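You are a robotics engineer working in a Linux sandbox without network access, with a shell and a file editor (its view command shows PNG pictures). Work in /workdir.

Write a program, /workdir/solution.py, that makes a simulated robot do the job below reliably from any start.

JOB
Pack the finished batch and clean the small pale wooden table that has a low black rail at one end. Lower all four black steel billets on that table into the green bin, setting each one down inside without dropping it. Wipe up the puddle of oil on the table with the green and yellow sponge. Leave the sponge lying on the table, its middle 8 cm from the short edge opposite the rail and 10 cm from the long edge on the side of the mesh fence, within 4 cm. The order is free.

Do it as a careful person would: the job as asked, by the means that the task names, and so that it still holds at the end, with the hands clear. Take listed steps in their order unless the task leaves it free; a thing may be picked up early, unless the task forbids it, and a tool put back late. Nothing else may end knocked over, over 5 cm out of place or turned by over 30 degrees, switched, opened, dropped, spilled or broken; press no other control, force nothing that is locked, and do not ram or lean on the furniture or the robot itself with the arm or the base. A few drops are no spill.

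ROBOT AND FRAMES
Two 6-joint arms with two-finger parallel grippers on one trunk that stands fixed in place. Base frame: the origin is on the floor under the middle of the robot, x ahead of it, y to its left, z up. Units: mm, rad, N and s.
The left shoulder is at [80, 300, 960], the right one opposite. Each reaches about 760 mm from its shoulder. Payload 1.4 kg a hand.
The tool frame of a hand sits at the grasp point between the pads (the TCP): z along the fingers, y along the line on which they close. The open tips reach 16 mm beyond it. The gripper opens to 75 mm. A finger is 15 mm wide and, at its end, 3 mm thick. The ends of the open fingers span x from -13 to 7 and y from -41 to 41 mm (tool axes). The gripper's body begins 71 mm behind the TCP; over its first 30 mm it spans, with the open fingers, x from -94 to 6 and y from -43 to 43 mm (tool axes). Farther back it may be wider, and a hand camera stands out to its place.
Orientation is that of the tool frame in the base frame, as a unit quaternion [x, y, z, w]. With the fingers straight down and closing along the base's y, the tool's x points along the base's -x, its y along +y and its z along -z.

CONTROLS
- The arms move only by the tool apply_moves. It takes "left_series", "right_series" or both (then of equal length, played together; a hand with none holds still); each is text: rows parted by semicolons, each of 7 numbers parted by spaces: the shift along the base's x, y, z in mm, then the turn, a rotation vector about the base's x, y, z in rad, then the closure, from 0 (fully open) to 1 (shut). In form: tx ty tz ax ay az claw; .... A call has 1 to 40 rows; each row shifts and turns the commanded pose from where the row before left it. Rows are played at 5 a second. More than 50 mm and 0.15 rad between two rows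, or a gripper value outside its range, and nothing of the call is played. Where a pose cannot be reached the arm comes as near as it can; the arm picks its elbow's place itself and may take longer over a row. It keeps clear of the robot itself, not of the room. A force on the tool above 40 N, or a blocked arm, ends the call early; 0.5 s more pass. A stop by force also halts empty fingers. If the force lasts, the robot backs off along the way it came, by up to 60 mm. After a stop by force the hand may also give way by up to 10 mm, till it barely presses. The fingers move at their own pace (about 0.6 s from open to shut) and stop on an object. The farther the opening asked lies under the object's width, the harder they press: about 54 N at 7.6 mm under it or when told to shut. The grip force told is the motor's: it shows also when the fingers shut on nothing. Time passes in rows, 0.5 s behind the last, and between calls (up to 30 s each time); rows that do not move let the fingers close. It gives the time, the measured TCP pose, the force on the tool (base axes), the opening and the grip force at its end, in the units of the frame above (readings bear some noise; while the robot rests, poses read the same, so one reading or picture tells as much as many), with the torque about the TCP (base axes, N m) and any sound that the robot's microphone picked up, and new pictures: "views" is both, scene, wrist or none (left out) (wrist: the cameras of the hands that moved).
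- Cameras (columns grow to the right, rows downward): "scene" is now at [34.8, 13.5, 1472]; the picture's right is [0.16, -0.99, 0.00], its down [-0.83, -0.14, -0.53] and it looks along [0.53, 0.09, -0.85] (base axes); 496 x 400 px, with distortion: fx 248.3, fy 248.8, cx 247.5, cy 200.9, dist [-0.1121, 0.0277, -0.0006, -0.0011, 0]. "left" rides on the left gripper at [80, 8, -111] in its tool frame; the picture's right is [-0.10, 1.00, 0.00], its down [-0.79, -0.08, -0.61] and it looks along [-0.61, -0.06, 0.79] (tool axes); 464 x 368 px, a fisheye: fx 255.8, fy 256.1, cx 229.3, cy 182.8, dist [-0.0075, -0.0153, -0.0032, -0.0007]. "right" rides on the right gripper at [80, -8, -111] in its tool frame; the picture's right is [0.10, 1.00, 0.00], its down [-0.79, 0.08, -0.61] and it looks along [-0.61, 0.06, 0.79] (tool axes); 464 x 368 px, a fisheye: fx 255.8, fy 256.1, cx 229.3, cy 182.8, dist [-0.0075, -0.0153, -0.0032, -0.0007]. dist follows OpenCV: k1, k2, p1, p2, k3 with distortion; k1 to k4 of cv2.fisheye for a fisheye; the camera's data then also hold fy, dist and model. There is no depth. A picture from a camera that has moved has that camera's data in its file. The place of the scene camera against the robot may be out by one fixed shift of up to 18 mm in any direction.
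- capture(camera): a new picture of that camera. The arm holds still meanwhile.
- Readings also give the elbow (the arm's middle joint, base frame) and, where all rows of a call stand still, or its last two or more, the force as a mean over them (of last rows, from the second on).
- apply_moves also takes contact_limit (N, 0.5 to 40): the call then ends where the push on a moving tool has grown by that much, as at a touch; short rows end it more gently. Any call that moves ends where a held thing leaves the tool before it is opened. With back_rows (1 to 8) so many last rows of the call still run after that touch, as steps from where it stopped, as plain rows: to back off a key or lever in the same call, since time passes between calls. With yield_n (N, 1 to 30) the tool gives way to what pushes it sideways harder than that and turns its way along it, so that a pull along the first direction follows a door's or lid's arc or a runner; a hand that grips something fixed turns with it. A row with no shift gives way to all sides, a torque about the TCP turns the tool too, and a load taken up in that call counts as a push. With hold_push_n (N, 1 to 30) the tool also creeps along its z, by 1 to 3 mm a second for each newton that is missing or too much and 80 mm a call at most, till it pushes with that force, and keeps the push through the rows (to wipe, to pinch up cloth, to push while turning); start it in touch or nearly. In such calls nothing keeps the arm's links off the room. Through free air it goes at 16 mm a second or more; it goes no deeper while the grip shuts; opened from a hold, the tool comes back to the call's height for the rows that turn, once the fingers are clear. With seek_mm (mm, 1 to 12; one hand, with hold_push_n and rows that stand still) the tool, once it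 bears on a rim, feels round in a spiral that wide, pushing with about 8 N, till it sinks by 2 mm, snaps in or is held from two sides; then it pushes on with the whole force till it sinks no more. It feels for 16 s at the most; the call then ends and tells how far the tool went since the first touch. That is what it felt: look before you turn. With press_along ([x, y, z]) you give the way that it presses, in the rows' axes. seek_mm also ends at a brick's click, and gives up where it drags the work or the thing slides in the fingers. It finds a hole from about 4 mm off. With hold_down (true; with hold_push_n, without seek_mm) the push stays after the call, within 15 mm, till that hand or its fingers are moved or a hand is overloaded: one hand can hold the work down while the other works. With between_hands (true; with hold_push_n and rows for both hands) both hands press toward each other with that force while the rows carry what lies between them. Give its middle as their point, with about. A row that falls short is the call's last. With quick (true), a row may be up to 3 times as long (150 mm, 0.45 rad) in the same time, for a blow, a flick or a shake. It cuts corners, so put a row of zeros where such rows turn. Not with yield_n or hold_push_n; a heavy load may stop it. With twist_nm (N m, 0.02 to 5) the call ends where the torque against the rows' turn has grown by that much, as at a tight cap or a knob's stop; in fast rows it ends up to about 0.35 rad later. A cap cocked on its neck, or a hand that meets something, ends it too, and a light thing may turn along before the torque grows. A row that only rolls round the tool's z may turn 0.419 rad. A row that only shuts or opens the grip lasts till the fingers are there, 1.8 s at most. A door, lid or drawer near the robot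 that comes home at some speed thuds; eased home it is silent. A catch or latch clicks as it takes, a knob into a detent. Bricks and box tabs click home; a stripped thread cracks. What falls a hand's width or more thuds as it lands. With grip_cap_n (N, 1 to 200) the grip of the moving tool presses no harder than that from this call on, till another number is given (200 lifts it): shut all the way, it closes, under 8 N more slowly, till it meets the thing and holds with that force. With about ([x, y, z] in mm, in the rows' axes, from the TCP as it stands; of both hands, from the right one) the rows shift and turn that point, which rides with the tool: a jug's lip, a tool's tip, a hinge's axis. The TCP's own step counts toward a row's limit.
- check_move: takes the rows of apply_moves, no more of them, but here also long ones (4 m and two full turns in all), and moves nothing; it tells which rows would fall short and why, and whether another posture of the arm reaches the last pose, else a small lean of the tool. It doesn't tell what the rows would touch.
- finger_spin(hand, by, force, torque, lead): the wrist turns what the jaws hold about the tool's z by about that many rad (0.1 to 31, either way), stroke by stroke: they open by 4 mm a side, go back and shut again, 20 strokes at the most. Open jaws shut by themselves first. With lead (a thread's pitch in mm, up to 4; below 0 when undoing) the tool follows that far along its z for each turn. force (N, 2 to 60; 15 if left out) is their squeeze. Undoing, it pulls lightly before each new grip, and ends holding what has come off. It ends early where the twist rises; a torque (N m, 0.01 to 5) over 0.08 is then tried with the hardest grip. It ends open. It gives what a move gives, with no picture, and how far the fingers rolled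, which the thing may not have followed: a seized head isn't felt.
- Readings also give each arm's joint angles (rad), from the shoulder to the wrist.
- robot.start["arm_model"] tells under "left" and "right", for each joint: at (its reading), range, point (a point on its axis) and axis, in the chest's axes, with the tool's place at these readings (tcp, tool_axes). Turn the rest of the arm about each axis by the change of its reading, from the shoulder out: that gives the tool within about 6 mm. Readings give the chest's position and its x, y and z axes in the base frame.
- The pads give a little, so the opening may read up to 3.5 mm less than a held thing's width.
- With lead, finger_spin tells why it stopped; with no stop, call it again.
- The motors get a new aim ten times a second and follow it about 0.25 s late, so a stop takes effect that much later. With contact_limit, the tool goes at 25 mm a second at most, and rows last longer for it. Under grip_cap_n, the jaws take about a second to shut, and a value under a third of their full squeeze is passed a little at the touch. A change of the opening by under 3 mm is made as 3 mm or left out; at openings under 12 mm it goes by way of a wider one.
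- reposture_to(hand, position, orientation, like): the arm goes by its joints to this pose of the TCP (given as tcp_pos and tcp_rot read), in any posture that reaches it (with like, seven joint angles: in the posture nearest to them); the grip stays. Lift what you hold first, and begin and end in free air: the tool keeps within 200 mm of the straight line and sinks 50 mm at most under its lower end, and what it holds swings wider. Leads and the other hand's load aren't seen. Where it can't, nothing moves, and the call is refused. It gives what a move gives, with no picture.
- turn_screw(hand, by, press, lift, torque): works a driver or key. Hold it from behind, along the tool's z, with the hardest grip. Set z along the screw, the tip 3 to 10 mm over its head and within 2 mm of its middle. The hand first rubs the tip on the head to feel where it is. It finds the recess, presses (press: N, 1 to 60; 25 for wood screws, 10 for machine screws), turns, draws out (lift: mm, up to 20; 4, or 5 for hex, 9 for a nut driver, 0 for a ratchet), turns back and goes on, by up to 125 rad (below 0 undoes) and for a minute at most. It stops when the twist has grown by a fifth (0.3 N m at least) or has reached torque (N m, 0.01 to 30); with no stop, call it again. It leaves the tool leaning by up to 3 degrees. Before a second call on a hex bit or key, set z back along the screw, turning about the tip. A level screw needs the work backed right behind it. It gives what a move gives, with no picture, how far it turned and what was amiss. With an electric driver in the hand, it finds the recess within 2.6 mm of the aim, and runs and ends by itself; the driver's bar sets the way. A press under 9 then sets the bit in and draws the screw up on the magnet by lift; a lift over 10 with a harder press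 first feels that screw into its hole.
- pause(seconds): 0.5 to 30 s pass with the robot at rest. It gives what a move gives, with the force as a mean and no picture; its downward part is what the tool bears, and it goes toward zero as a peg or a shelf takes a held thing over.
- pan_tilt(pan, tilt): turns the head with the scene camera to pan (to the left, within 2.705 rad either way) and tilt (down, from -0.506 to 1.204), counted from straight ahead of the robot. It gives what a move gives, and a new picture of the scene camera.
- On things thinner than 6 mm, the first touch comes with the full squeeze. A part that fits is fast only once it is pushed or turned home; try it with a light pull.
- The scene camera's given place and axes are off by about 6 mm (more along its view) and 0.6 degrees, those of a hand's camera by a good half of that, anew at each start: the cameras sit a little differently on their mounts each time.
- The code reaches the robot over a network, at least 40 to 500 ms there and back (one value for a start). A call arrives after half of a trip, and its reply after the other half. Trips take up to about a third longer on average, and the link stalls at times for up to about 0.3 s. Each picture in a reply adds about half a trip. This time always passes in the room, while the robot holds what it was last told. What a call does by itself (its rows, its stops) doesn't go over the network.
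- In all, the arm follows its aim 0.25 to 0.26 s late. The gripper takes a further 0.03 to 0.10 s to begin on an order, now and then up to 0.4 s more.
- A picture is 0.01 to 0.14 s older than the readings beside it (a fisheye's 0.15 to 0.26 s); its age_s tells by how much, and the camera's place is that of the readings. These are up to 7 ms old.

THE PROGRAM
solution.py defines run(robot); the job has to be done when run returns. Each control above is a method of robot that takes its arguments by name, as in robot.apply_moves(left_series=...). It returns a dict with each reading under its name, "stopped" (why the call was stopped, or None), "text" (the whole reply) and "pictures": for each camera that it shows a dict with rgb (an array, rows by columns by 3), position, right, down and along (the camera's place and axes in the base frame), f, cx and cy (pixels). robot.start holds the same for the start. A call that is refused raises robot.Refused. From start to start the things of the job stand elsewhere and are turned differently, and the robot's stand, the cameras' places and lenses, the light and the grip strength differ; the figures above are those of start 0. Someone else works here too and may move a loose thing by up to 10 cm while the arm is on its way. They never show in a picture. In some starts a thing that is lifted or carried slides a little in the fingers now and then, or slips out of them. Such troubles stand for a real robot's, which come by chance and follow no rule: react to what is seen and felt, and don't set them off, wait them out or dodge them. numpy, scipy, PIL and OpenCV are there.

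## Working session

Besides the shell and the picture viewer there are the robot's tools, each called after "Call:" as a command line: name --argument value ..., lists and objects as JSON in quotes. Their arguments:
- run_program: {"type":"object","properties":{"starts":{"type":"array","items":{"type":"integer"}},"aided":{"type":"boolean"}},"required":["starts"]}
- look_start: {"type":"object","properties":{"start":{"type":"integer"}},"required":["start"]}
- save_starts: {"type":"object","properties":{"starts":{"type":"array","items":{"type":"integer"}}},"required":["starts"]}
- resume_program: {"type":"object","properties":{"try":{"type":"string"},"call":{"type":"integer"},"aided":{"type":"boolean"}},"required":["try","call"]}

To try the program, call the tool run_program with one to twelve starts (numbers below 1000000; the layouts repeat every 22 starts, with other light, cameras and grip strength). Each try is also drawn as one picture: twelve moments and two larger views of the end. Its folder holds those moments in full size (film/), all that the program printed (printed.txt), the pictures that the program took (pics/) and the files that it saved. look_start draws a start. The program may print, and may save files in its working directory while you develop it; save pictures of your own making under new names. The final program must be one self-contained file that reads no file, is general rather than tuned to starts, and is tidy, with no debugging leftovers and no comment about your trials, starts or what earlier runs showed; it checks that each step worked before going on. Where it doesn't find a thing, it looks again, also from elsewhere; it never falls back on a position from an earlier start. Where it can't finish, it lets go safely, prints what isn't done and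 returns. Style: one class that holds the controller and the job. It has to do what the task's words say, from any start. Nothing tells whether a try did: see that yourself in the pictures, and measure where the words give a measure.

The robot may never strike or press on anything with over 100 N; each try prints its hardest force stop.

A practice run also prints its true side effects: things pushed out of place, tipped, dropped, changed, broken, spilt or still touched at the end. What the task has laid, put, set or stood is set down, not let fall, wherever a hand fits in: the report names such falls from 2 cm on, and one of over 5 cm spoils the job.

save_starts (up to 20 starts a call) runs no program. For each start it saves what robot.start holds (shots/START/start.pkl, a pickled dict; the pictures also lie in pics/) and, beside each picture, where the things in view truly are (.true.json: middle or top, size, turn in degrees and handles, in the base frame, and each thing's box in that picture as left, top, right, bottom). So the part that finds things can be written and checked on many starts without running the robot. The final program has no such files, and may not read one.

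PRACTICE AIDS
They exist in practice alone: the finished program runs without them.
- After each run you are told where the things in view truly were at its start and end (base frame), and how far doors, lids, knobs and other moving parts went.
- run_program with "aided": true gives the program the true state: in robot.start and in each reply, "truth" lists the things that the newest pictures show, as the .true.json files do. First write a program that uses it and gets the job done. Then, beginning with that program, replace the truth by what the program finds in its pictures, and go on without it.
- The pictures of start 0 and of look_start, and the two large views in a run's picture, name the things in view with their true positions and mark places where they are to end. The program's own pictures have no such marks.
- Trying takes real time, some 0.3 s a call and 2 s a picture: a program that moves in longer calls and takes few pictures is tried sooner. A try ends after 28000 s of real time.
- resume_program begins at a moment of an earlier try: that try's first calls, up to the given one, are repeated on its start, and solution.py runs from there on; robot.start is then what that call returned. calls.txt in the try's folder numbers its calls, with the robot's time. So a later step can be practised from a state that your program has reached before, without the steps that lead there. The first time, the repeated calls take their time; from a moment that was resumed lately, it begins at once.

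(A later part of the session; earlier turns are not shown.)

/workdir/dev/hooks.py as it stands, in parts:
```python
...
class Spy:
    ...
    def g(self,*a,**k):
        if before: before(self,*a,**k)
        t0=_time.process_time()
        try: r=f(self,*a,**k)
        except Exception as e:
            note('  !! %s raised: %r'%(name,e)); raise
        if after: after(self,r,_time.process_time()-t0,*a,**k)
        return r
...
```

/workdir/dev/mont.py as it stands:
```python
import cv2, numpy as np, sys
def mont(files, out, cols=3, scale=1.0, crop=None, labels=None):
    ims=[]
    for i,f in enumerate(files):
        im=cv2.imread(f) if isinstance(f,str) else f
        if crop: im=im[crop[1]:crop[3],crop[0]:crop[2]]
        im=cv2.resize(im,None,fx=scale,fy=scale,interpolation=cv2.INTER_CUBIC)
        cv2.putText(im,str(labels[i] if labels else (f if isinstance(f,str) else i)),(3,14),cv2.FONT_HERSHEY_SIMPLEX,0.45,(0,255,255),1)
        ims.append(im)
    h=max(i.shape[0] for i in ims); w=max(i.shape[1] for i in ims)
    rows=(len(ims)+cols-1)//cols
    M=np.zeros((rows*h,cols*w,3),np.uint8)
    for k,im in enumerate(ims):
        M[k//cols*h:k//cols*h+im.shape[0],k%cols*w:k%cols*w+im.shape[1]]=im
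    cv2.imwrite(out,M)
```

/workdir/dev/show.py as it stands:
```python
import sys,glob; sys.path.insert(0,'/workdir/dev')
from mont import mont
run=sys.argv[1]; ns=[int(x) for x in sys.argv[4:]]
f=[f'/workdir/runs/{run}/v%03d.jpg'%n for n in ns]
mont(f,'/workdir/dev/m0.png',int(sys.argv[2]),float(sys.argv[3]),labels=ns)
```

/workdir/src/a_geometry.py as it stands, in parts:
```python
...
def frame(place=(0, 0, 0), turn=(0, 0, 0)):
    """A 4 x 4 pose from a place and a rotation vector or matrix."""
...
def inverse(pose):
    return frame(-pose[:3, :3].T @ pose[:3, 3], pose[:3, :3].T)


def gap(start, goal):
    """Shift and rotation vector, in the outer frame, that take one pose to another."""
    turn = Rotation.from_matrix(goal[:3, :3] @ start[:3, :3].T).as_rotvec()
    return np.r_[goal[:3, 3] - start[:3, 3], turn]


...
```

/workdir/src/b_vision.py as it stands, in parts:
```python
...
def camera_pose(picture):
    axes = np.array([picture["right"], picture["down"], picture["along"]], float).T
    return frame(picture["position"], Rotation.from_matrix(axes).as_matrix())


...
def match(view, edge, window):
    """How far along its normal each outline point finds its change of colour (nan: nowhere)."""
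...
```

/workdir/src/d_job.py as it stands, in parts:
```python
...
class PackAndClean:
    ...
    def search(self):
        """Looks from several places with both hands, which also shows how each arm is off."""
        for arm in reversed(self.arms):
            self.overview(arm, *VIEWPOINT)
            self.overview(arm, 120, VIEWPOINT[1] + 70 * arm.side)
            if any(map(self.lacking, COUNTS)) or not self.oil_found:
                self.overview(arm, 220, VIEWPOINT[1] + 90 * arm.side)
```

```bash
cd /workdir && sed -n 104,148p runs/017_start10/notes.txt | cut -c1-220; echo; sed -n 78,139p runs/017_start11/notes.txt | cut -c1-220
```

```text
 81 look l [ 72.4 221.4  57.8] [20.1  0.4 44.7] d [ 1.9  0.1 -0.5] [-0.  -0.1  0.2] sd [0.4 0.8 0.5] tab63/91 bin60/93 spo58/99 bil21/97 bil19/99 bil73/87 0.2s
 82 go l [ 72.1 219.1  25.9] [20.   0.  44.9] off [0.2 0.1 0.2] [-0.1 -0.2 -0.2] F [0.1 0.4 2.5] op 53.8 el 1.96 t 189.8
 83 look l [ 73.8 220.2  25.7] [20.1 -0.1 44.8] d [ 1.4  1.  -0.4] [0.1 0.1 0.1] sd [0.3 0.7 0.5] tab56/67 bin30/99 spo47/99 bil15/95 bil9/66 bil71/76 0.9s
 85 go l [ 73.2 220.9  70.1] [20.1  0.1 44.8] off [ 3.7 -3.7 -0.8] [-0.7 -0.8  0.3] F [  0.5   0.2 -10.7] op 32.8 el 1.92 t 195.7
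 86 look l [ 74.1 216.1  67. ] [19.9 -0.8 45.2] d [-2.8 -1.  -2.3] [-0.   0.3  0.1] sd [0.4 0.9 0.6] tab61/85 bin48/78 spo67/98 bil26/99 bil25/99 bil39/76 0.3s
      load [ 73.3 214.9  41.9] [   0.8   -0.1 -134.8] pad [-5.6  0.  19.2] true-model [-0.2  1.5 -0.2] tilt 1
>> stow
SET bin [ 53.  -33.    6.6] [ 16.   0. 180.]
 87 go l [342.3 239.5 175.7] [ 20.1 -16.   -0.1] off [ 4.5  1.  10.1] [-0.  -2.5  0. ] F [-16.8   5.6 -11.5] op 32.8 el 0.68 t 201.8
 88 look l [325.3 239.  165.8] [ 18.4 -13.6  -0.7] d [-21.5  -1.4 -20. ] [ 2.5  4.1 -1.1] sd [1.1 1.  0.3] tab62/99 bin156/92 spo11/99 bil59/68 bil32/93 0.4s
      load [323.1 233.2 141.5] [ 13.6  -1.6 178.9] pad [-5.6  0.  19.2] true-model [ 4.4 -1.4  5.7] tilt 14
 89 go l [341.6 239.  161.8] [ 20.1 -16.   -0.5] off [-1.2  0.8 -4.4] [ 0.3  0.9 -0.1] F [-1.1 -0.5 -7.2] op 32.8 el 0.62 t 204.9
 90 go l [341.6 239.  110.7] [ 20.1 -16.   -0.5] off [ -4.7   1.3 -19.5] [ 0.7  1.7 -0.1] F [11.9 -4.6 -8. ] op 32.8 el 0.84 t 207.6
  !! set_down raised: RuntimeError('the picture does not show what was expected')
  !! stow raised: RuntimeError('the picture does not show what was expected')
  !! pack_billet raised: RuntimeError('the picture does not show what was expected')
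>> recover
 92 go l [336.9 240.3 136.2] [ 18.3 -15.3  -0.2] off [ 6.3 -2.5 21.2] [-0.9 -2.3  0. ] F [ 0.6  0.  -7.8] op 32.8 el 0.67 t 212.1
 93 look l [356.  233.1 181.2] [ 25.2 -17.7  -2.1] d [12.8 -4.7 23.8] [-1.6 -4.2  0. ] sd [1.2 1.  0.4] tab71/90 bin132/80 bil45/61 bil17/82 0.9s
      load [356.6 225.5 157.3] [ 17.7   4.8 179.5] pad [-5.6  0.  19.2] true-model [ 0.7  1.1 -1.7] tilt 19
>> stow
SET bin [ 53.  -33.    6.6] [ 16.   0. 180.]
 94 go l [342.8 238.8 175.7] [ 20.1 -16.   -0.5] off [ 0.1  0.1 -2.8] [-0.1  0.4  0.1] F [-12.4   4.7 -10.4] op 32.8 el 0.56 t 215.5
 95 look l [335.3 241.5 165.4] [ 18.3 -15.7  -0. ] d [-7.6  2.5 -7.5] [ 0.5  1.3 -0.2] sd [1.  0.8 0.3] tab60/99 bin156/89 spo1/52 bil60/91 bil31/87 0.2s
      load [333.2 234.7 141.3] [ 15.7  -1.7 179.5] pad [-5.6  0.  19.2] true-model [-0.7  1.5  2. ] tilt 16
 96 go l [343.1 238.3 161.4] [ 20.1 -16.   -0.6] off [-2.3 -0.2 -7. ] [ 0.9  0.9 -0.2] F [-2.4 -0.3 -7.6] op 32.8 el 0.54 t 218.2
 97 go l [343.1 238.3 110.7] [ 20.1 -16.   -0.6] off [ 3.4 -0.8 -0.9] [-0.2 -0.3 -0.1] F [15.6 -6.7 -6. ] op 32.8 el 0.76 t 220.9
 98 look l [354.4 232.5 120.4] [ 22.  -16.9  -1.4] d [ 7.9 -5.  10.6] [-0.7 -1.6 -0.2] sd [0.8 0.8 0.3] tab42/99 bin128/82 bil68/55 bil32/87 1.0s
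      load [353.7 225.2  96.4] [ 16.9   1.9 179.1] pad [-5.6  0.  19.2] true-model [-1.3  3.7 -9. ] tilt 17
 99 go l [341.9 238.  116.4] [ 20.1 -16.   -0.5] off [-2.3  0.5 -6.5] [-0.   0.6  0.1] F [ 8.6 -4.5 -8.4] op 32.8 el 0.87 t 224.3
100 go l [341.9 238.   70.7] [ 20.1 -16.   -0.5] off [-0.2 -0.5  4.1] [ 0.2 -0.3 -0. ] F [ 0.9 -0.9 -5.9] op 32.8 el 0.95 t 226.8
101 look l [344.4 240.1  73.2] [ 20.4 -15.7  -0.4] d [ 2.6  2.6 -1.5] [ 0.1 -0.   0.2] sd [0.9 0.9 0.3] bin75/79 bil72/60 bil33/84 1.1s
      load [343.1 233.3  49.1] [ 15.7   0.3 179.6] pad [-5.6  0.  19.2] true-model [ 1.9  0.9 -0.8] tilt 16
102 go l [342.  238.4  38.7] [ 20.1 -16.   -0.3] off [-2.1  0.3 -0.9] [0.  0.2 0. ] F [-1.3  0.7 -5.2] op 32.8 el 1.02 t 230.6
103 go l [342.  238.4  27.7] [ 20.1 -16.   -0.3] off [ 3.9 -1.1  4.4] [-0.2 -0.6  0.1] F [-1.2  1.1 -6.9] op 32.8 el 0.99 t 232.6
104 go l [345.9 237.3  32.1] [ 20.7 -16.2  -0.4] off [-1.3  1.  -5.4] [ 0.1  0.6 -0.2] F [ 1.6 -1.6  2.4] op 32.8 el 0.98 t 234.6
LETGO inbin [ 56.9 -26.2  26.7] [ 20.  -16.1  -0.1] tip 18.3 fbase 7.9 body 14.9 motor 26.6 wrist 41.4 stalk 48.8 cam 30.2 | bin [287.8 264.8] -0.3
106 go l [343.4 236.9  71.7] [ 19.8 -16.2  -0.6] off [ -6.6   2.2 -11.7] [ 0.5  1.7 -0.1] F [-0.8 -0.1 -2.4] op 44.8 el 0.95 t 239.1
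107 look l [339.2 239.5  62.7] [ 18.3 -15.9  -0.2] d [2.5 0.4 2.7] [-0.1 -0.2  0.1] sd [0.8 0.9 0.3] bin81/77 bil60/60 bil73/70 1.1s
  truth let(75,68,16|0,0) bin(286,265,62|0,0) let(343,297,20|0,0) let(347,231,20|-180,0) let(62,328,16|0,0) nge(216,75,16|None,None) 
  model bin(287,265,0|0) spo(216,76,0|90) bil(63,328,0|0) bil(76,69,0|0) bil(345,296,4|0) bil(346,230,4|179)
109 go l [ 69.1 533.4 225.5] [0.  0.  0.3] off [0.1 1.7 2.5] [-0.   0.1 -0. ] F [5.3 0.2 1.4] op 56.8 el 1.90 t 248.2
SURVEY 110 oil 504 tab73/99 bin115/87 spo34/99 bil14/99 bil23/99 bil18/99 bil18/99 
  truth let(75,68,16|0,0) bin(286,265,62|0,0) let(343,297,20|0,0) let(347,231,20|-180,0) let(62,328,16|0,0) nge(216,75,16|None,None) 
  model bin(287,264,0|0) spo(216,76,0|90) bil(63,328,0|0) bil(76,68,0|0) bil(345,296,4|0) bil(346,230,4|179)

  truth let(75,68,16|0,0) bin(286,265,62|0,0) let(347,298,20|-181,0) let(72,221,16|0,0) let(62,328,16|0,0) nge(216,75,16|None,None) 
  model bin(289,263,0|0) spo(215,74,0|90) bil(76,68,0|0) bil(63,329,0|0) bil(73,220,0|0) bil(344,296,4|178)
>> pack_billet
PLAN left [76.5 68.4] [24.   0.  -0.7] stage None 0.5s
>> pick
 64 go l [ 75.8  68.4 125.6] [24.   0.  -0.7] off [1.1 0.7 7.8] [ 0.  -0.8  0.2] F [ 0.1 -2.7  0.5] op 54.0 el 1.18 t 143.7
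 65 look l [ 78.6  69.  133.7] [24.9 -0.2  0.2] d [ 1.7 -0.   0.3] [-0.2 -0.1  0.7] sd [0.9 0.9 0.8] tab75/84 bin107/95 spo73/96 bil55/98 bil10/99 bil55/89 0.2s
 66 go l [76.2 68.6 60.6] [24.   0.  -0.5] off [-2.3  0.3 -2.3] [0.8 0.5 0. ] F [-1.4  3.8  1.4] op 54.0 el 1.28 t 147.2
 67 look l [73.9 70.3 58.7] [23.5  0.6 -0.5] d [-0.   1.5  0.4] [-0.2 -0.   0. ] sd [0.3 0.6 0.5] tab61/95 bin68/97 spo48/87 bil72/82 bil2/99 bil56/96 0.1s
 68 go l [75.5 68.5 25.6] [24.  -0.  -0.5] off [ 1.8  0.2 -3.3] [-0.3 -0.2  0. ] F [-2.7  2.8  1.8] op 54.0 el 1.33 t 149.4
 69 look l [75.6 67.8 22.7] [24.2 -0.4 -0.6] d [-1.6 -1.   0.5] [-0.1  0.1 -0.1] sd [0.2 0.5 0.5] tab72/99 bin25/98 spo8/99 bil66/87 bil44/96 0.1s
 71 go l [75.6 67.8 67.7] [24.2 -0.4 -0.6] off [-0.3  1.1 -4.6] [ 0.3  0.4 -0.3] F [  0.   -0.1 -10.4] op 32.9 el 1.29 t 153.7
 73 look l [74.5 69.  61.6] [23.7  0.1 -1. ] d [-0.8  0.  -1.5] [ 0.1 -0.  -0.1] sd [0.4 0.6 0.6] tab58/98 bin71/98 spo13/62 bil56/93 bil39/74 0.3s
      load [74.8 69.  38.9] [ 0.1  0.4 -1. ] pad [ 4.2  0.  17.2] true-model [-0.9 -0.4 -0.2] tilt 1
>> stow
SET bin [ 53.  -36.    6.6] [-16.   0.   0.]
 74 go l [340.8 236.8 173.5] [ 24.2 -16.   -0.1] off [-0.  -0.7  4.2] [-0.  -0.1  0.3] F [-16.6   5.5  -9.6] op 32.9 el 0.53 t 160.4
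 76 look l [339.8 236.9 180.9] [ 24.5 -15.5  -0.2] d [-0.9  0.8  3.2] [ 0.5 -0.2 -0.4] sd [1.3 1.1 0.4] tab58/99 bin141/83 bil49/61 bil14/60 1.6s
      load [336.7 230.6 158.1] [-15.6   4.9  -1.6] pad [ 6.2 -0.  18.8] true-model [0.8 0.7 1.3] tilt 16
  !! set_down raised: RuntimeError('the billet has slid in the fingers')
  !! stow raised: RuntimeError('the billet has slid in the fingers')
  !! pack_billet raised: RuntimeError('the billet has slid in the fingers')
>> recover
>> stow
SET bin [ 53.  -33.    6.6] [-16.   0.   0.]
 77 go l [341.4 239.1 174.6] [ 29.6 -16.   -0.4] off [-0.5 -2.3  0.1] [-0.6  0.2 -0.2] F [ 9.3 -4.  -6.5] op 32.9 el 0.88 t 164.8
 78 look l [340.9 238.2 173.7] [ 29.1 -16.5  -0.5] d [ 0.   1.3 -1. ] [ 0.2  0.3 -0.1] sd [1.2 0.9 0.4] tab52/98 bin143/82 bil47/66 bil15/75 0.9s
      load [339.6 231.5 150.8] [-16.5   0.5  -0.6] pad [ 6.2 -0.  18.8] true-model [2.2 1.5 0.6] tilt 17
 79 go l [340.8 238.7 109.6] [ 29.6 -16.   -0.5] off [-2.1 -0.1  1.6] [ 0.1  0.1 -0.3] F [ 1.5  0.3 -5.2] op 32.9 el 1.09 t 168.8
 80 look l [340.9 239.9 112.1] [ 29.7 -16.1  -0.6] d [2.2 1.3 1. ] [-0.1 -0.2  0.2] sd [0.9 0.9 0.3] bin129/84 bil69/56 bil27/82 0.9s
      load [339.9 233.3  89.2] [-16.1  -0.1  -0.6] pad [ 6.2 -0.  18.8] true-model [0.  0.8 1.2] tilt 17
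 81 go l [340.7 238.8  69.6] [ 29.6 -16.   -0.4] off [ 0.2 -0.3  1.2] [ 0.2 -0.2  0.2] F [ 0.7 -0.3 -5.1] op 32.9 el 1.15 t 172.1
 83 look l [340.9 239.9  70.1] [ 29.6 -15.9  -0. ] d [-0.   1.5 -0.7] [-0.1  0.2  0.2] sd [0.9 0.9 0.4] bin53/96 bil71/52 bil27/60 1.4s
      load [343.2 232.7  44.8] [-15.9  -0.8   0.2] pad [ 3.2 -0.  21.1] true-model [-3.   1.4  3.5] tilt 17
  !! set_down raised: RuntimeError('the billet has slid in the fingers')
  !! stow raised: RuntimeError('the billet has slid in the fingers')
 84 go l [340.9 239.9 115.1] [ 29.6 -15.9  -0. ] off [-1.1  0.4 -8.6] [0.3 0.8 0.1] F [ -7.2   2.3 -10.1] op 32.9 el 1.07 t 176.9
 85 look l [339.5 240.2 105. ] [ 28.7 -15.8   0.2] d [-0.3 -0.1 -1.5] [-0.1  0.1 -0.1] sd [0.9 1.  0.2] bin122/92 bil70/51 bil28/86 0.9s
      load [341.5 233.1  79.6] [-15.8   0.    0.2] pad [ 3.2 -0.  21.1] true-model [-2.5  1.1  4.7] tilt 16
>> stow
SET bin [ 53.  -33.    6.6] [-16.   0.   0.]
 86 go l [337.6 239.3 176.9] [ 28.8 -16.   -0.4] off [ 1.  -0.6  2. ] [ 0.1 -0.3 -0. ] F [ 3.8 -0.7 -8.4] op 32.9 el 0.88 t 180.8
 87 look l [338.2 237.4 180.5] [ 29.2 -15.8  -0.7] d [-0.5 -1.4  1.6] [ 0.2 -0.1 -0.2] sd [1.  0.9 0.3] tab54/99 bin139/88 bil45/66 bil13/85 0.3s
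      load [340.3 230.2 155.2] [-15.8  -0.4  -0.6] pad [ 3.2 -0.  21.1] true-model [-2.2  2.   3.1] tilt 16
 88 go l [337.  239.5 111.9] [ 28.8 -16.   -0.7] off [-0.2  1.   6.7] [-0.2 -0.4 -0. ] F [-0.2  0.5 -5. ] op 32.9 el 1.09 t 184.2
 89 look l [336.1 238.9 119. ] [ 29.2 -16.3  -1. ] d [-0.7 -1.6  0.4] [-0.1 -0.1 -0.2] sd [0.9 0.9 0.3] bin135/84 bil68/53 bil28/93 1.2s
      load [338.2 231.5  93.7] [-16.3  -0.5  -0.9] pad [ 3.2 -0.  21.1] true-model [-3.1  1.5  3.6] tilt 17
 90 go l [337.2 239.6  71.9] [ 28.8 -16.   -0.5] off [-0.3  1.7 -2.5] [-0.   0.2  0.1] F [-0.7 -0.3 -5.1] op 32.9 el 1.15 t 187.9
 91 look l [337.2 241.5  69.3] [ 28.5 -16.1  -0.3] d [ 0.3  0.2 -0.1] [-0.1  0.1 -0. ] sd [0.9 0.9 0.4] bin69/86 bil71/51 bil29/79 0.8s
      load [339.  234.1  44. ] [-16.1   0.3  -0.4] pad [ 3.2 -0.  21.1] true-model [-3.1  0.9  4.3] tilt 17
 92 go l [337.2 239.6  39.9] [ 28.8 -16.   -0.4] off [-2.1 -0.1  0.2] [-0.2  0.2  0. ] F [ 0.2  0.8 -5.6] op 32.9 el 1.18 t 190.6
 93 go l [337.2 239.6  28.9] [ 28.8 -16.   -0.4] off [ 2.1 -0.5  2.2] [ 0.2 -0.2 -0.1] F [-6.6  2.5 -4.1] op 32.9 el 1.16 t 192.4
 94 go l [339.3 239.2  31.1] [ 29.  -15.8  -0.6] off [-1.1  1.1 -2.9] [ 0.4  0.4 -0. ] F [ 0.6 -0.7  2.7] op 32.9 el 1.16 t 194.3
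LETGO inbin [ 52.  -25.1  28.2] [ 28.5 -15.4  -0.1] tip 19.5 fbase 16.8 body 16.4 motor 30.9 wrist 33.3 stalk 38.9 cam 14.9 | bin [286.3 265.7] -0.4
 96 go l [338.4 240.1  74.5] [ 28.6 -15.5  -0.4] off [ 1.6 -0.8 -8. ] [ 0.1 -0.7 -0.2] F [ 1.7 -0.3 -2.2] op 44.8 el 1.14 t 199.1
 97 look l [341.7 240.9  67.7] [ 29.6 -15.6  -0.6] d [1.6 1.7 1.3] [-0.2 -0.2  0.2] sd [0.8 0.8 0.3] bin75/89 bil71/52 bil65/70 0.9s
  truth let(340,237,20|1,0) bin(286,265,62|0,0) let(347,298,20|-181,0) let(72,221,16|0,0) let(62,328,16|0,0) nge(216,75,16|None,None) 
  model bin(286,265,0|0) spo(213,76,0|89) bil(63,329,0|0) bil(72,221,0|0) bil(346,298,4|178) bil(340,237,4|0)
 99 go l [ 79.6 533.8 204.6] [0.  0.  0.2] off [ 1.  -2.1  3.2] [-0.2 -0.5 -0.2] F [3.8 0.4 0.4] op 57.0 el 1.84 t 206.8
SURVEY 100 oil 522 tab72/99 bin114/88 spo33/98 bil13/99 bil22/99 bil17/99 bil17/99 
  truth let(340,237,20|1,0) bin(286,265,62|0,0) let(347,298,20|-181,0) let(72,221,16|0,0) let(62,328,16|0,0) nge(216,75,16|None,None) 
  model bin(286,264,0|0) spo(215,76,0|89) bil(63,328,0|0) bil(72,220,0|0) bil(346,298,4|178) bil(340,237,4|0)
```

```bash
cd /workdir && cat dev/lib.py | head -30; cat > dev/t27.py <<'E'
exec(open('/workdir/dev/lib.py').read())
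import sys
for run in sys.argv[1:]:
    L=pickle.load(open(f'runs/{run}/log.pkl','rb'))
    st=L[0][2]; last=st
    def tcp(r,n): return frame(r[n+'_tcp_pos'],Rotation.from_quat(r[n+'_tcp_rot']).as_matrix())
    M={n:inverse(tcp(st,n))@camera_pose(st['pictures'][n]) for n in('left','right')}
    out=[]
    for i,(n,k,r) in enumerate(L):
        if n=='capture' and k['camera']!='scene':
            c=k['camera']; g=gap(tcp(last,c),camera_pose(r['pictures'][c])@inverse(M[c]))
            if np.linalg.norm(g[:3])>1: out.append('%d:%s'%(i,g[:3].round(1)))
        elif 'left_tcp_pos' in r: last=r
    print(run,' '.join(out))
E
python dev/t27.py 017_start{6,7,8,9,10,11,12,13}; python - <<'E'
import pickle,numpy as np
L=pickle.load(open('/workdir/runs/017_start10/log.pkl','rb'))
for i in range(84,105):
    n,k,r=L[i]
    if n=='apply_moves': print(i,len(k['left_series'].split(';')),r['time'],r['left_joint angles'],r['left_tcp_pos'],r['left_contact_force'])
    else: print(i,r['pictures']['left'].get('age_s'),r['pictures']['left']['position'])
E
```

```text
import sys, pickle, json, glob
sys.path.insert(0,'/workdir/dev')
from mont import mont
exec(''.join(open(f).read() for f in sorted(glob.glob('/workdir/src/[a-z]_*.py'))))
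np.set_printoptions(precision=1,suppress=True,linewidth=170)
def draw(view,things,S=2,window=3,gamma=.6):
    im=(255*(view.lens['rgb'][...,::-1]/255.)**gamma).astype('uint8').copy()
    im[view.clear<.5]//=2
    im=cv2.resize(im,None,fx=S,fy=S,interpolation=cv2.INTER_CUBIC)
    e=outlines(view,things); m=match(view,e,window)
    for p,d in zip(e.pixel,m):
        c=(255,0,255) if np.isnan(d) else (0,0,255) if abs(d)<1.5 else (0,255,255)
        cv2.circle(im,tuple(np.int32(((p+.5)*S-.5)*8)),7,c,-1,cv2.LINE_AA,3)
    return im
def truth_things(T,origin,doubt=(.3,.3,.002)):
    out=[thing('table',np.eye(4),(0,0,0))]
    for o in T:
        k={'ground steel billet':'billet','pass bin':'bin','sponge':'sponge'}.get(o['name'])
        if k:
            c=np.array(o['centre'])-origin
            out.append(thing(k,flat(c[0],c[1],np.radians(90 if k=='sponge' else o['yaw']-90),0),doubt))
    return out
def table_probe(view):
    g=np.array([(x,y,0) for x in np.arange(10,TABLE[0],15) for y in np.arange(10,TABLE[1],15)])
    return project(view,g)
017_start6 54:[1.3 0.5 0.1]
017_start7 57:[-0.3  1.1 -1.5] 77:[-0.1  1.2 -0.1] 89:[ 1.   0.4 -0.3] 111:[1.1 1.  0.1]
017_start8 123:[ 0.9 -1.  -0.2] 126:[ 0.8 -0.7 -0.5] 128:[ 0.6 -0.8 -0.3] 131:[ 0.3 -1.  -0.6] 139:[-0.2 -0.8 -0.7] 141:[ 0.5 -1.1 -0.5] 148:[ 0.6 -1.  -0.3]
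017_start9 24:[ 1.1  0.3 -0.1] 30:[ 1.1  0.6 -0.2] 32:[ 0.9  0.3 -0.4] 34:[ 1.   0.3 -0.5] 36:[ 1.   0.1 -0.5] 152:[1.  0.1 0.3]
017_start10 70:[-1.2  0.6 -0.1] 76:[-1.4  0.6 -0.3] 95:[-1.6  0.6 -3.7] 98:[-2.4  1.1 -4. ] 167:[-0.8 -0.8 -0.6] 170:[-0.8 -0.7 -0.5] 180:[-0.5 -1.  -0.5] 187:[-0.6 -0.7 -0.7]
017_start11 29:[ 0.1 -1.5 -0.3] 35:[-0.  -1.2 -0.1] 41:[-0.8 -0.7  0.7] 44:[-1.  -0.3  0.6] 46:[-0.8 -0.7  0.6] 85:[0.1 0.1 1.1] 149:[-0.4 -1.4 -0.3] 152:[-0.5 -1.5 -0.2] 154:[-0.4 -1.3 -0.4] 157:[-0.3 -1.5 -0.2] 159:[-0.9 -0.7 -0.1] 164:[-0.8 -0.7 -0.1] 166:[-0.4 -1.4 -0.2] 173:[-0.3 -1.6 -0.5]
017_start12 27:[-0.3  0.3  1.2] 40:[-0.2  0.4  1. ] 47:[-0.   0.5  0.9] 61:[0.1 0.1 1.6] 75:[-0.   0.4  1.1] 105:[ 0.  -1.   0.7] 110:[-1.  -1.2 -0.5] 113:[-0.7 -1.2 -0.3] 115:[-0.8 -0.9 -0.4] 118:[-0.7 -1.2 -0. ] 120:[-1.1 -0.5 -0.2] 128:[-0.9 -1.  -0.2] 135:[-0.7 -1.  -0.2]
017_start13 30:[0.5 0.8 0.4] 32:[0.2 1.1 0.9] 39:[0.1 0.9 0.9] 157:[-0.1 -1.4  0.2] 159:[-0.4 -1.2 -0.3] 161:[-0.2 -1.4 -0.1] 166:[ 0.  -1.3 -0.3] 168:[-0.7 -0.8 -0.5] 176:[-0.3 -1.5 -0.1] 183:[-0.3 -1.3 -0.2]
84 4 193.1 [0.901, 0.623, 0.0, 1.955, 0.485, 1.908, 1.679] [306.5, 11.1, 755.0] [-1.1, 2.9, 2.0]
85 9 195.7 [0.901, 0.515, 0.0, 1.915, 0.616, 1.911, 1.684] [309.6, 8.0, 799.8] [0.5, 0.2, -10.7]
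86 0.245 [216.5 -57.  877.4]
87 22 201.8 [0.396, 0.97, 0.0, 0.677, 0.904, 1.464, 0.45] [586.4, 40.2, 930.6] [-16.8, 5.6, -11.5]
88 0.24 [462.9  74.9 983.4]
89 7 204.9 [0.375, 1.025, 0.0, 0.616, 0.885, 1.433, 0.452] [601.3, 41.8, 924.4] [-1.1, -0.5, -7.2]
90 9 207.6 [0.377, 1.042, 0.0, 0.843, 0.656, 1.435, 0.452] [602.8, 40.3, 857.9] [11.9, -4.6, -8.0]
91 0.246 [479.7  75.7 909. ]
92 9 212.1 [0.377, 0.998, 0.0, 0.674, 0.826, 1.435, 0.452] [604.4, 39.7, 925.5] [0.6, 0.0, -7.8]
93 0.244 [479.2  76.  970.9]
94 6 215.5 [0.374, 1.063, 0.0, 0.557, 0.972, 1.429, 0.456] [591.5, 45.5, 914.7] [-12.4, 4.7, -10.4]
95 0.228 [470.   80.1 970. ]
96 6 218.2 [0.38, 1.094, 0.0, 0.541, 0.948, 1.442, 0.452] [597.4, 42.1, 903.4] [-2.4, -0.3, -7.6]
97 9 220.9 [0.374, 1.075, 0.0, 0.763, 0.719, 1.431, 0.452] [604.9, 41.3, 860.1] [15.6, -6.7, -6.0]
98 0.256 [480.7  77.2 910.6]
99 6 224.3 [0.374, 1.037, 0.0, 0.866, 0.698, 1.433, 0.459] [590.1, 46.8, 848.3] [8.6, -4.5, -8.4]
100 8 226.8 [0.377, 1.068, 0.0, 0.949, 0.572, 1.442, 0.457] [591.6, 45.3, 812.7] [0.9, -0.9, -5.9]
101 0.243 [470.9  78.9 870.1]
102 7 230.6 [0.38, 1.107, 0.0, 1.018, 0.469, 1.436, 0.464] [588.4, 43.9, 778.4] [-1.3, 0.7, -5.2]
103 6 232.6 [0.379, 1.134, 0.0, 0.991, 0.456, 1.438, 0.463] [593.4, 42.8, 771.6] [-1.2, 1.1, -6.9]
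104 6 234.6 [0.377, 1.148, 0.0, 0.983, 0.461, 1.433, 0.459] [592.7, 43.5, 766.9] [1.6, -1.6, 2.4]
```

```bash
cd /workdir && for s in 6 7 8 9 10 11 12 13; do python - $s <<'E'
import sys,re,numpy as np
s=sys.argv[1]; out=[]
for l in open(f'/workdir/runs/017_start{s}/notes.txt'):
    m=re.match(r'\s*(\d+) look (.) \[(.*?)\] \[(.*?)\] d \[(.*?)\] \[(.*?)\]',l)
    if m:
        d=np.array(m[5].split(),float)
        if np.linalg.norm(d)>7 and int(m[1])>12: out.append('%s%s:%s'%(m[1],m[2],d))
print(s,' '.join(out))
E
done; python dev/show.py 017_start10 3 0.75 86 88 93 95 98 101; ls runs/017_start10/pics | sed -n 30,50p
```

```text
6 
7 
8 
9 42l:[-1.5 -6.6  3.3]
10 44l:[-4.3 -4.   3.9] 88l:[-21.5  -1.4 -20. ] 93l:[12.8 -4.7 23.8] 95l:[-7.6  2.5 -7.5] 98l:[ 7.9 -5.  10.6] 123l:[ 2.  -6.8  3.6] 172r:[-4.3 -2.9 -8.5] 180r:[11.4  2.6  5.8]
11 166r:[4.6 2.4 6.1]
12 120r:[-8.1 -1.3 -3.2] 128r:[12.4  1.   2.8]
13 42l:[-3.  -0.8  7.1] 168r:[-10.4   2.8  -6.1] 176r:[13.5 -2.1  4.1]
043_left.png
047_left.json
047_left.png
050_left.json
050_left.png
054_left.json
054_left.png
057_left.json
057_left.png
062_left.json
062_left.png
065_left.json
065_left.png
074_left.json
074_left.png
077_left.json
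077_left.png
080_left.json
080_left.png
083_left.json
083_left.png
```

View /workdir/dev/m0.png

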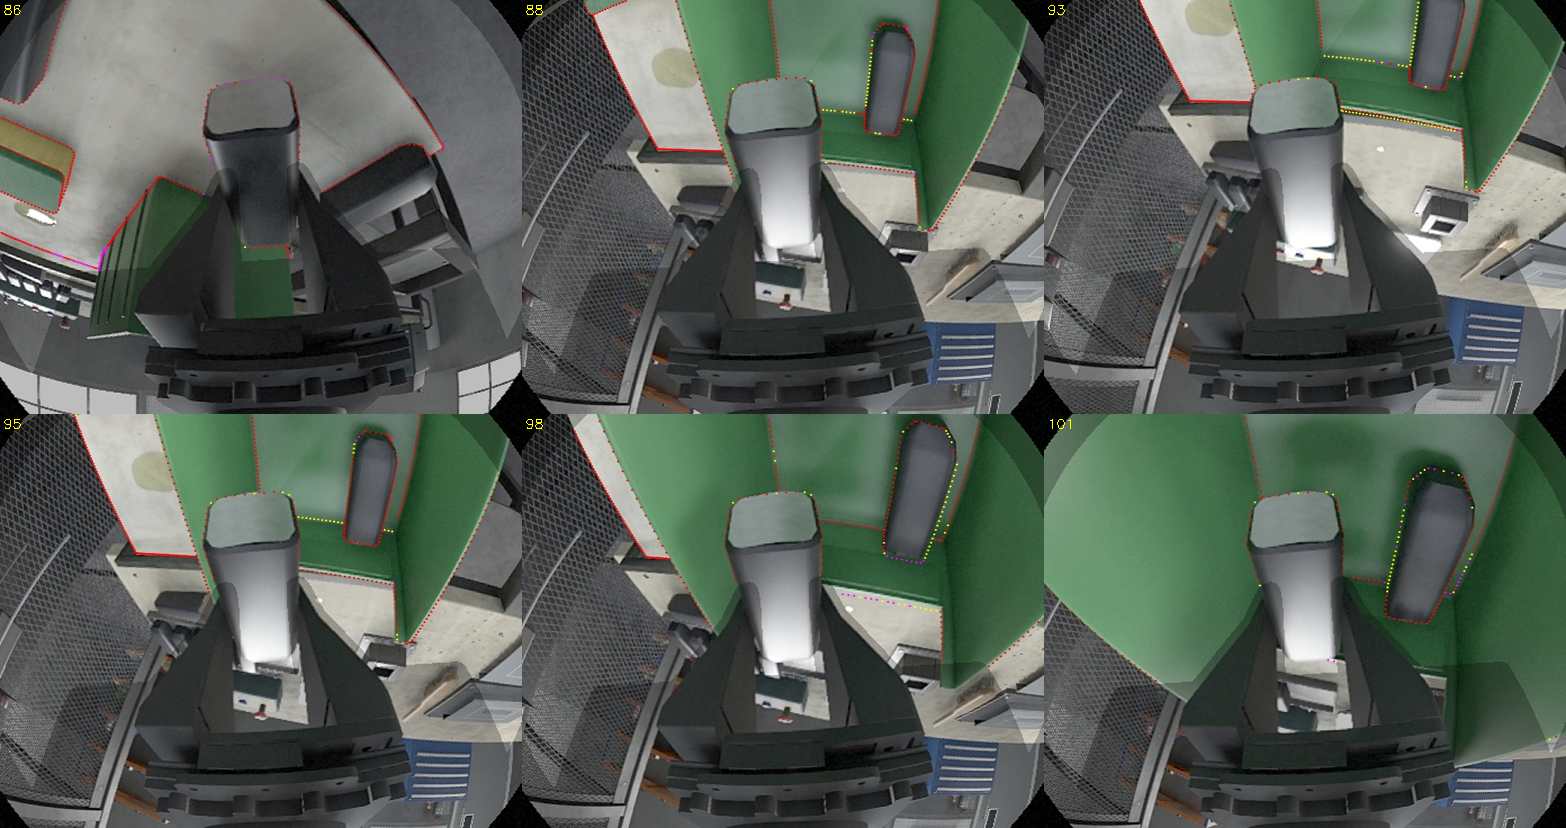

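```bash
cd /workdir && python dev/show.py 017_start11 3 0.75 69 73 76 78 80 83
```

```text
[ WARN:0@0.011] global loadsave.cpp:275 findDecoder imread_('/workdir/runs/017_start11/v073.jpg'): can't open/read file: check file path/integrity
Traceback (most recent call last):
  File "/workdir/dev/show.py", line 5, in <module>
    mont(f,'/workdir/dev/m0.png',int(sys.argv[2]),float(sys.argv[3]),labels=ns)
    ~~~~^^^^^^^^^^^^^^^^^^^^^^^^^^^^^^^^^^^^^^^^^^^^^^^^^^^^^^^^^^^^^^^^^^^^^^^
  File "/workdir/dev/mont.py", line 7, in mont
    im=cv2.resize(im,None,fx=scale,fy=scale,interpolation=cv2.INTER_CUBIC)
cv2.error: OpenCV(4.12.0) /io/opencv/modules/imgproc/src/resize.cpp:4208: error: (-215:Assertion failed) !ssize.empty() in function 'resize'
```

View /workdir/dev/m0.png

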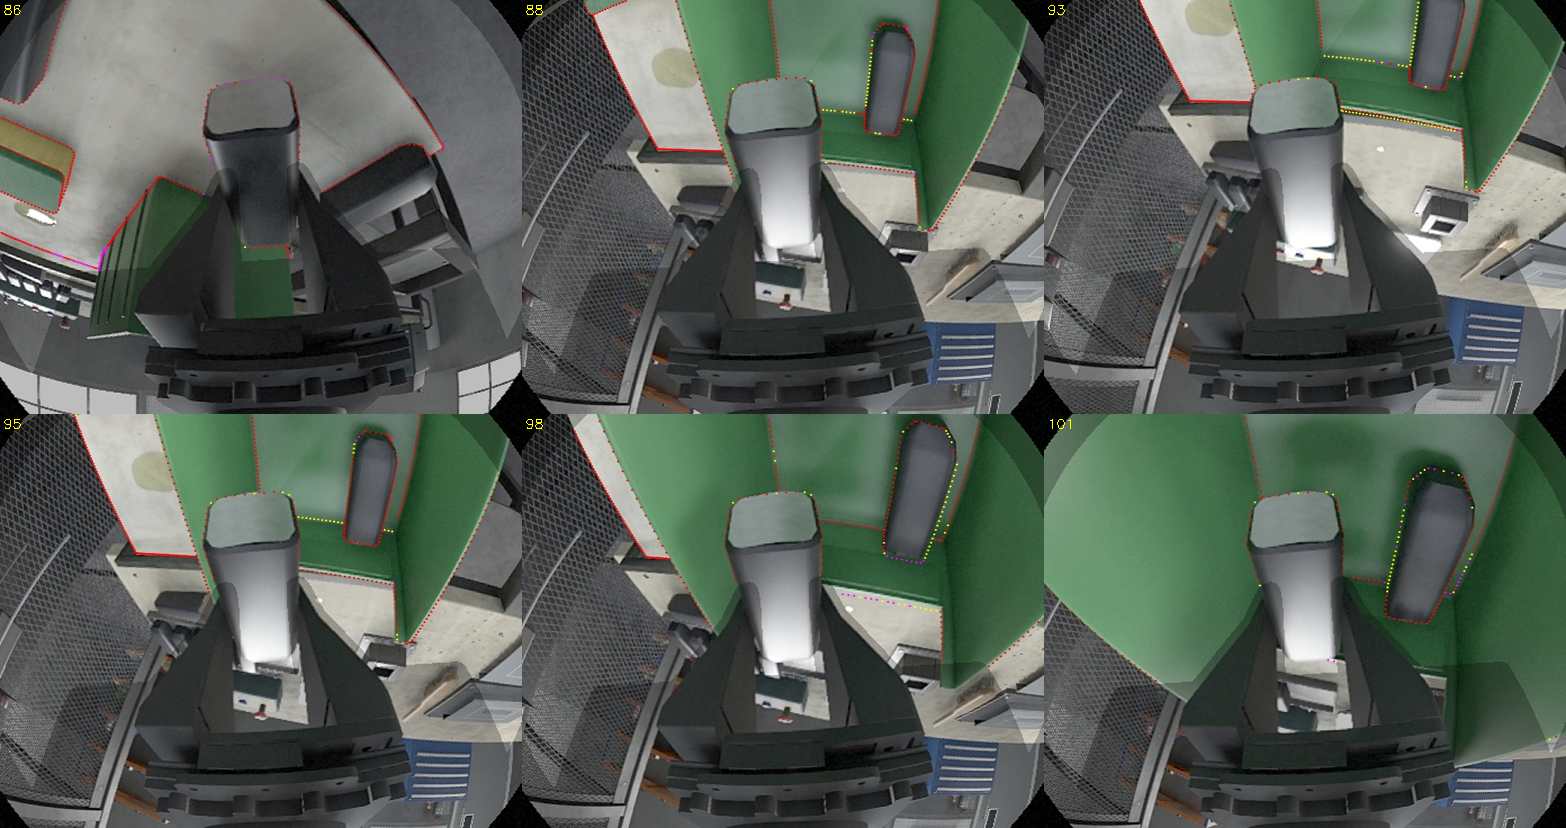

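```bash
cd /workdir && python dev/show.py 017_start11 3 0.75 69 72 75 78 80 82
```

```text
(no output)
```

View /workdir/dev/m0.png

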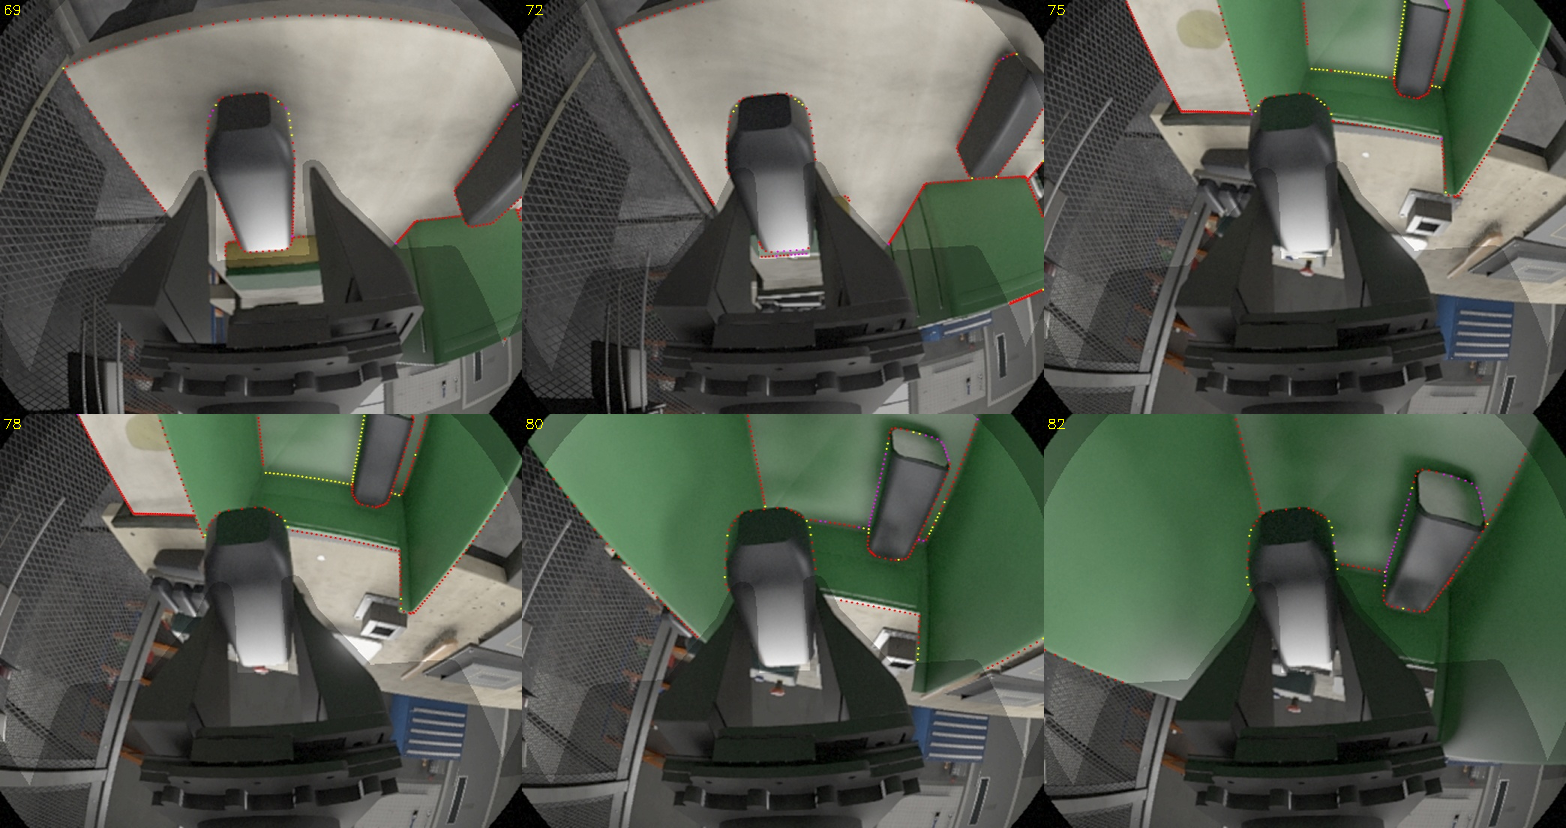

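```bash
cd /workdir && cat > dev/scan.py <<'E'
import sys,re,numpy as np,glob
for run in sys.argv[1:]:
    out=[];big=[];n=None;ev=[]
    for l in open(f'/workdir/runs/{run}/notes.txt'):
        m=re.match(r'\s*(\d+) look (.) \[(.*?)\] \[(.*?)\] d \[(.*?)\] \[(.*?)\]',l)
        if m:
            n=m[1]+m[2]; d=np.array(m[5].split(),float)
            if np.linalg.norm(d)>8 and int(m[1])>22: big.append('%s:%d'%(n,np.linalg.norm(d)))
        m=re.search(r'true-model \[(.*?)\] tilt (\S+)',l)
        if m:
            d=np.array(m[1].split(),float)
            if np.linalg.norm(d)>5.5: out.append('%s%s:%s'%(n,'s' if m[2]=='None' else '',d))
    print(run,'LOAD',' '.join(out),'| JUMPS',' '.join(big))
E
python dev/scan.py $(cd runs; ls -d 015* 016* 017*)
```

```text
015_start0 LOAD  | JUMPS 
015_start21 LOAD  | JUMPS 
015_start3 LOAD  | JUMPS 
016_start21 LOAD  | JUMPS 63l:9
016_start4 LOAD 68l:[-6.4  2.7 -5.4] | JUMPS 
016_start5 LOAD 167rs:[ 6.1 -3.7  2.3] 173rs:[ 6.  -4.   3.2] | JUMPS 167r:9 175r:10
016_start6 LOAD  | JUMPS 
017_start10 LOAD 88l:[ 4.4 -1.4  5.7] 98l:[-1.3  3.7 -9. ] 172rs:[ 3.7 -3.9  7. ] 178rs:[ 4.6 -4.9  6.8] | JUMPS 88l:29 93l:27 95l:10 98l:14 172r:9 180r:13
017_start11 LOAD  | JUMPS 166r:8
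017_start12 LOAD 120rs:[ 7.3 -2.3  3.6] 126rs:[ 8.8 -3.2  4. ] | JUMPS 120r:8 128r:12
017_start13 LOAD 168rs:[ 9.  -2.   6.1] 174rs:[11.7 -3.2  5.1] | JUMPS 168r:12 176r:14
017_start6 LOAD  | JUMPS 
017_start7 LOAD  | JUMPS 
017_start8 LOAD  | JUMPS 
017_start9 LOAD  | JUMPS 
```

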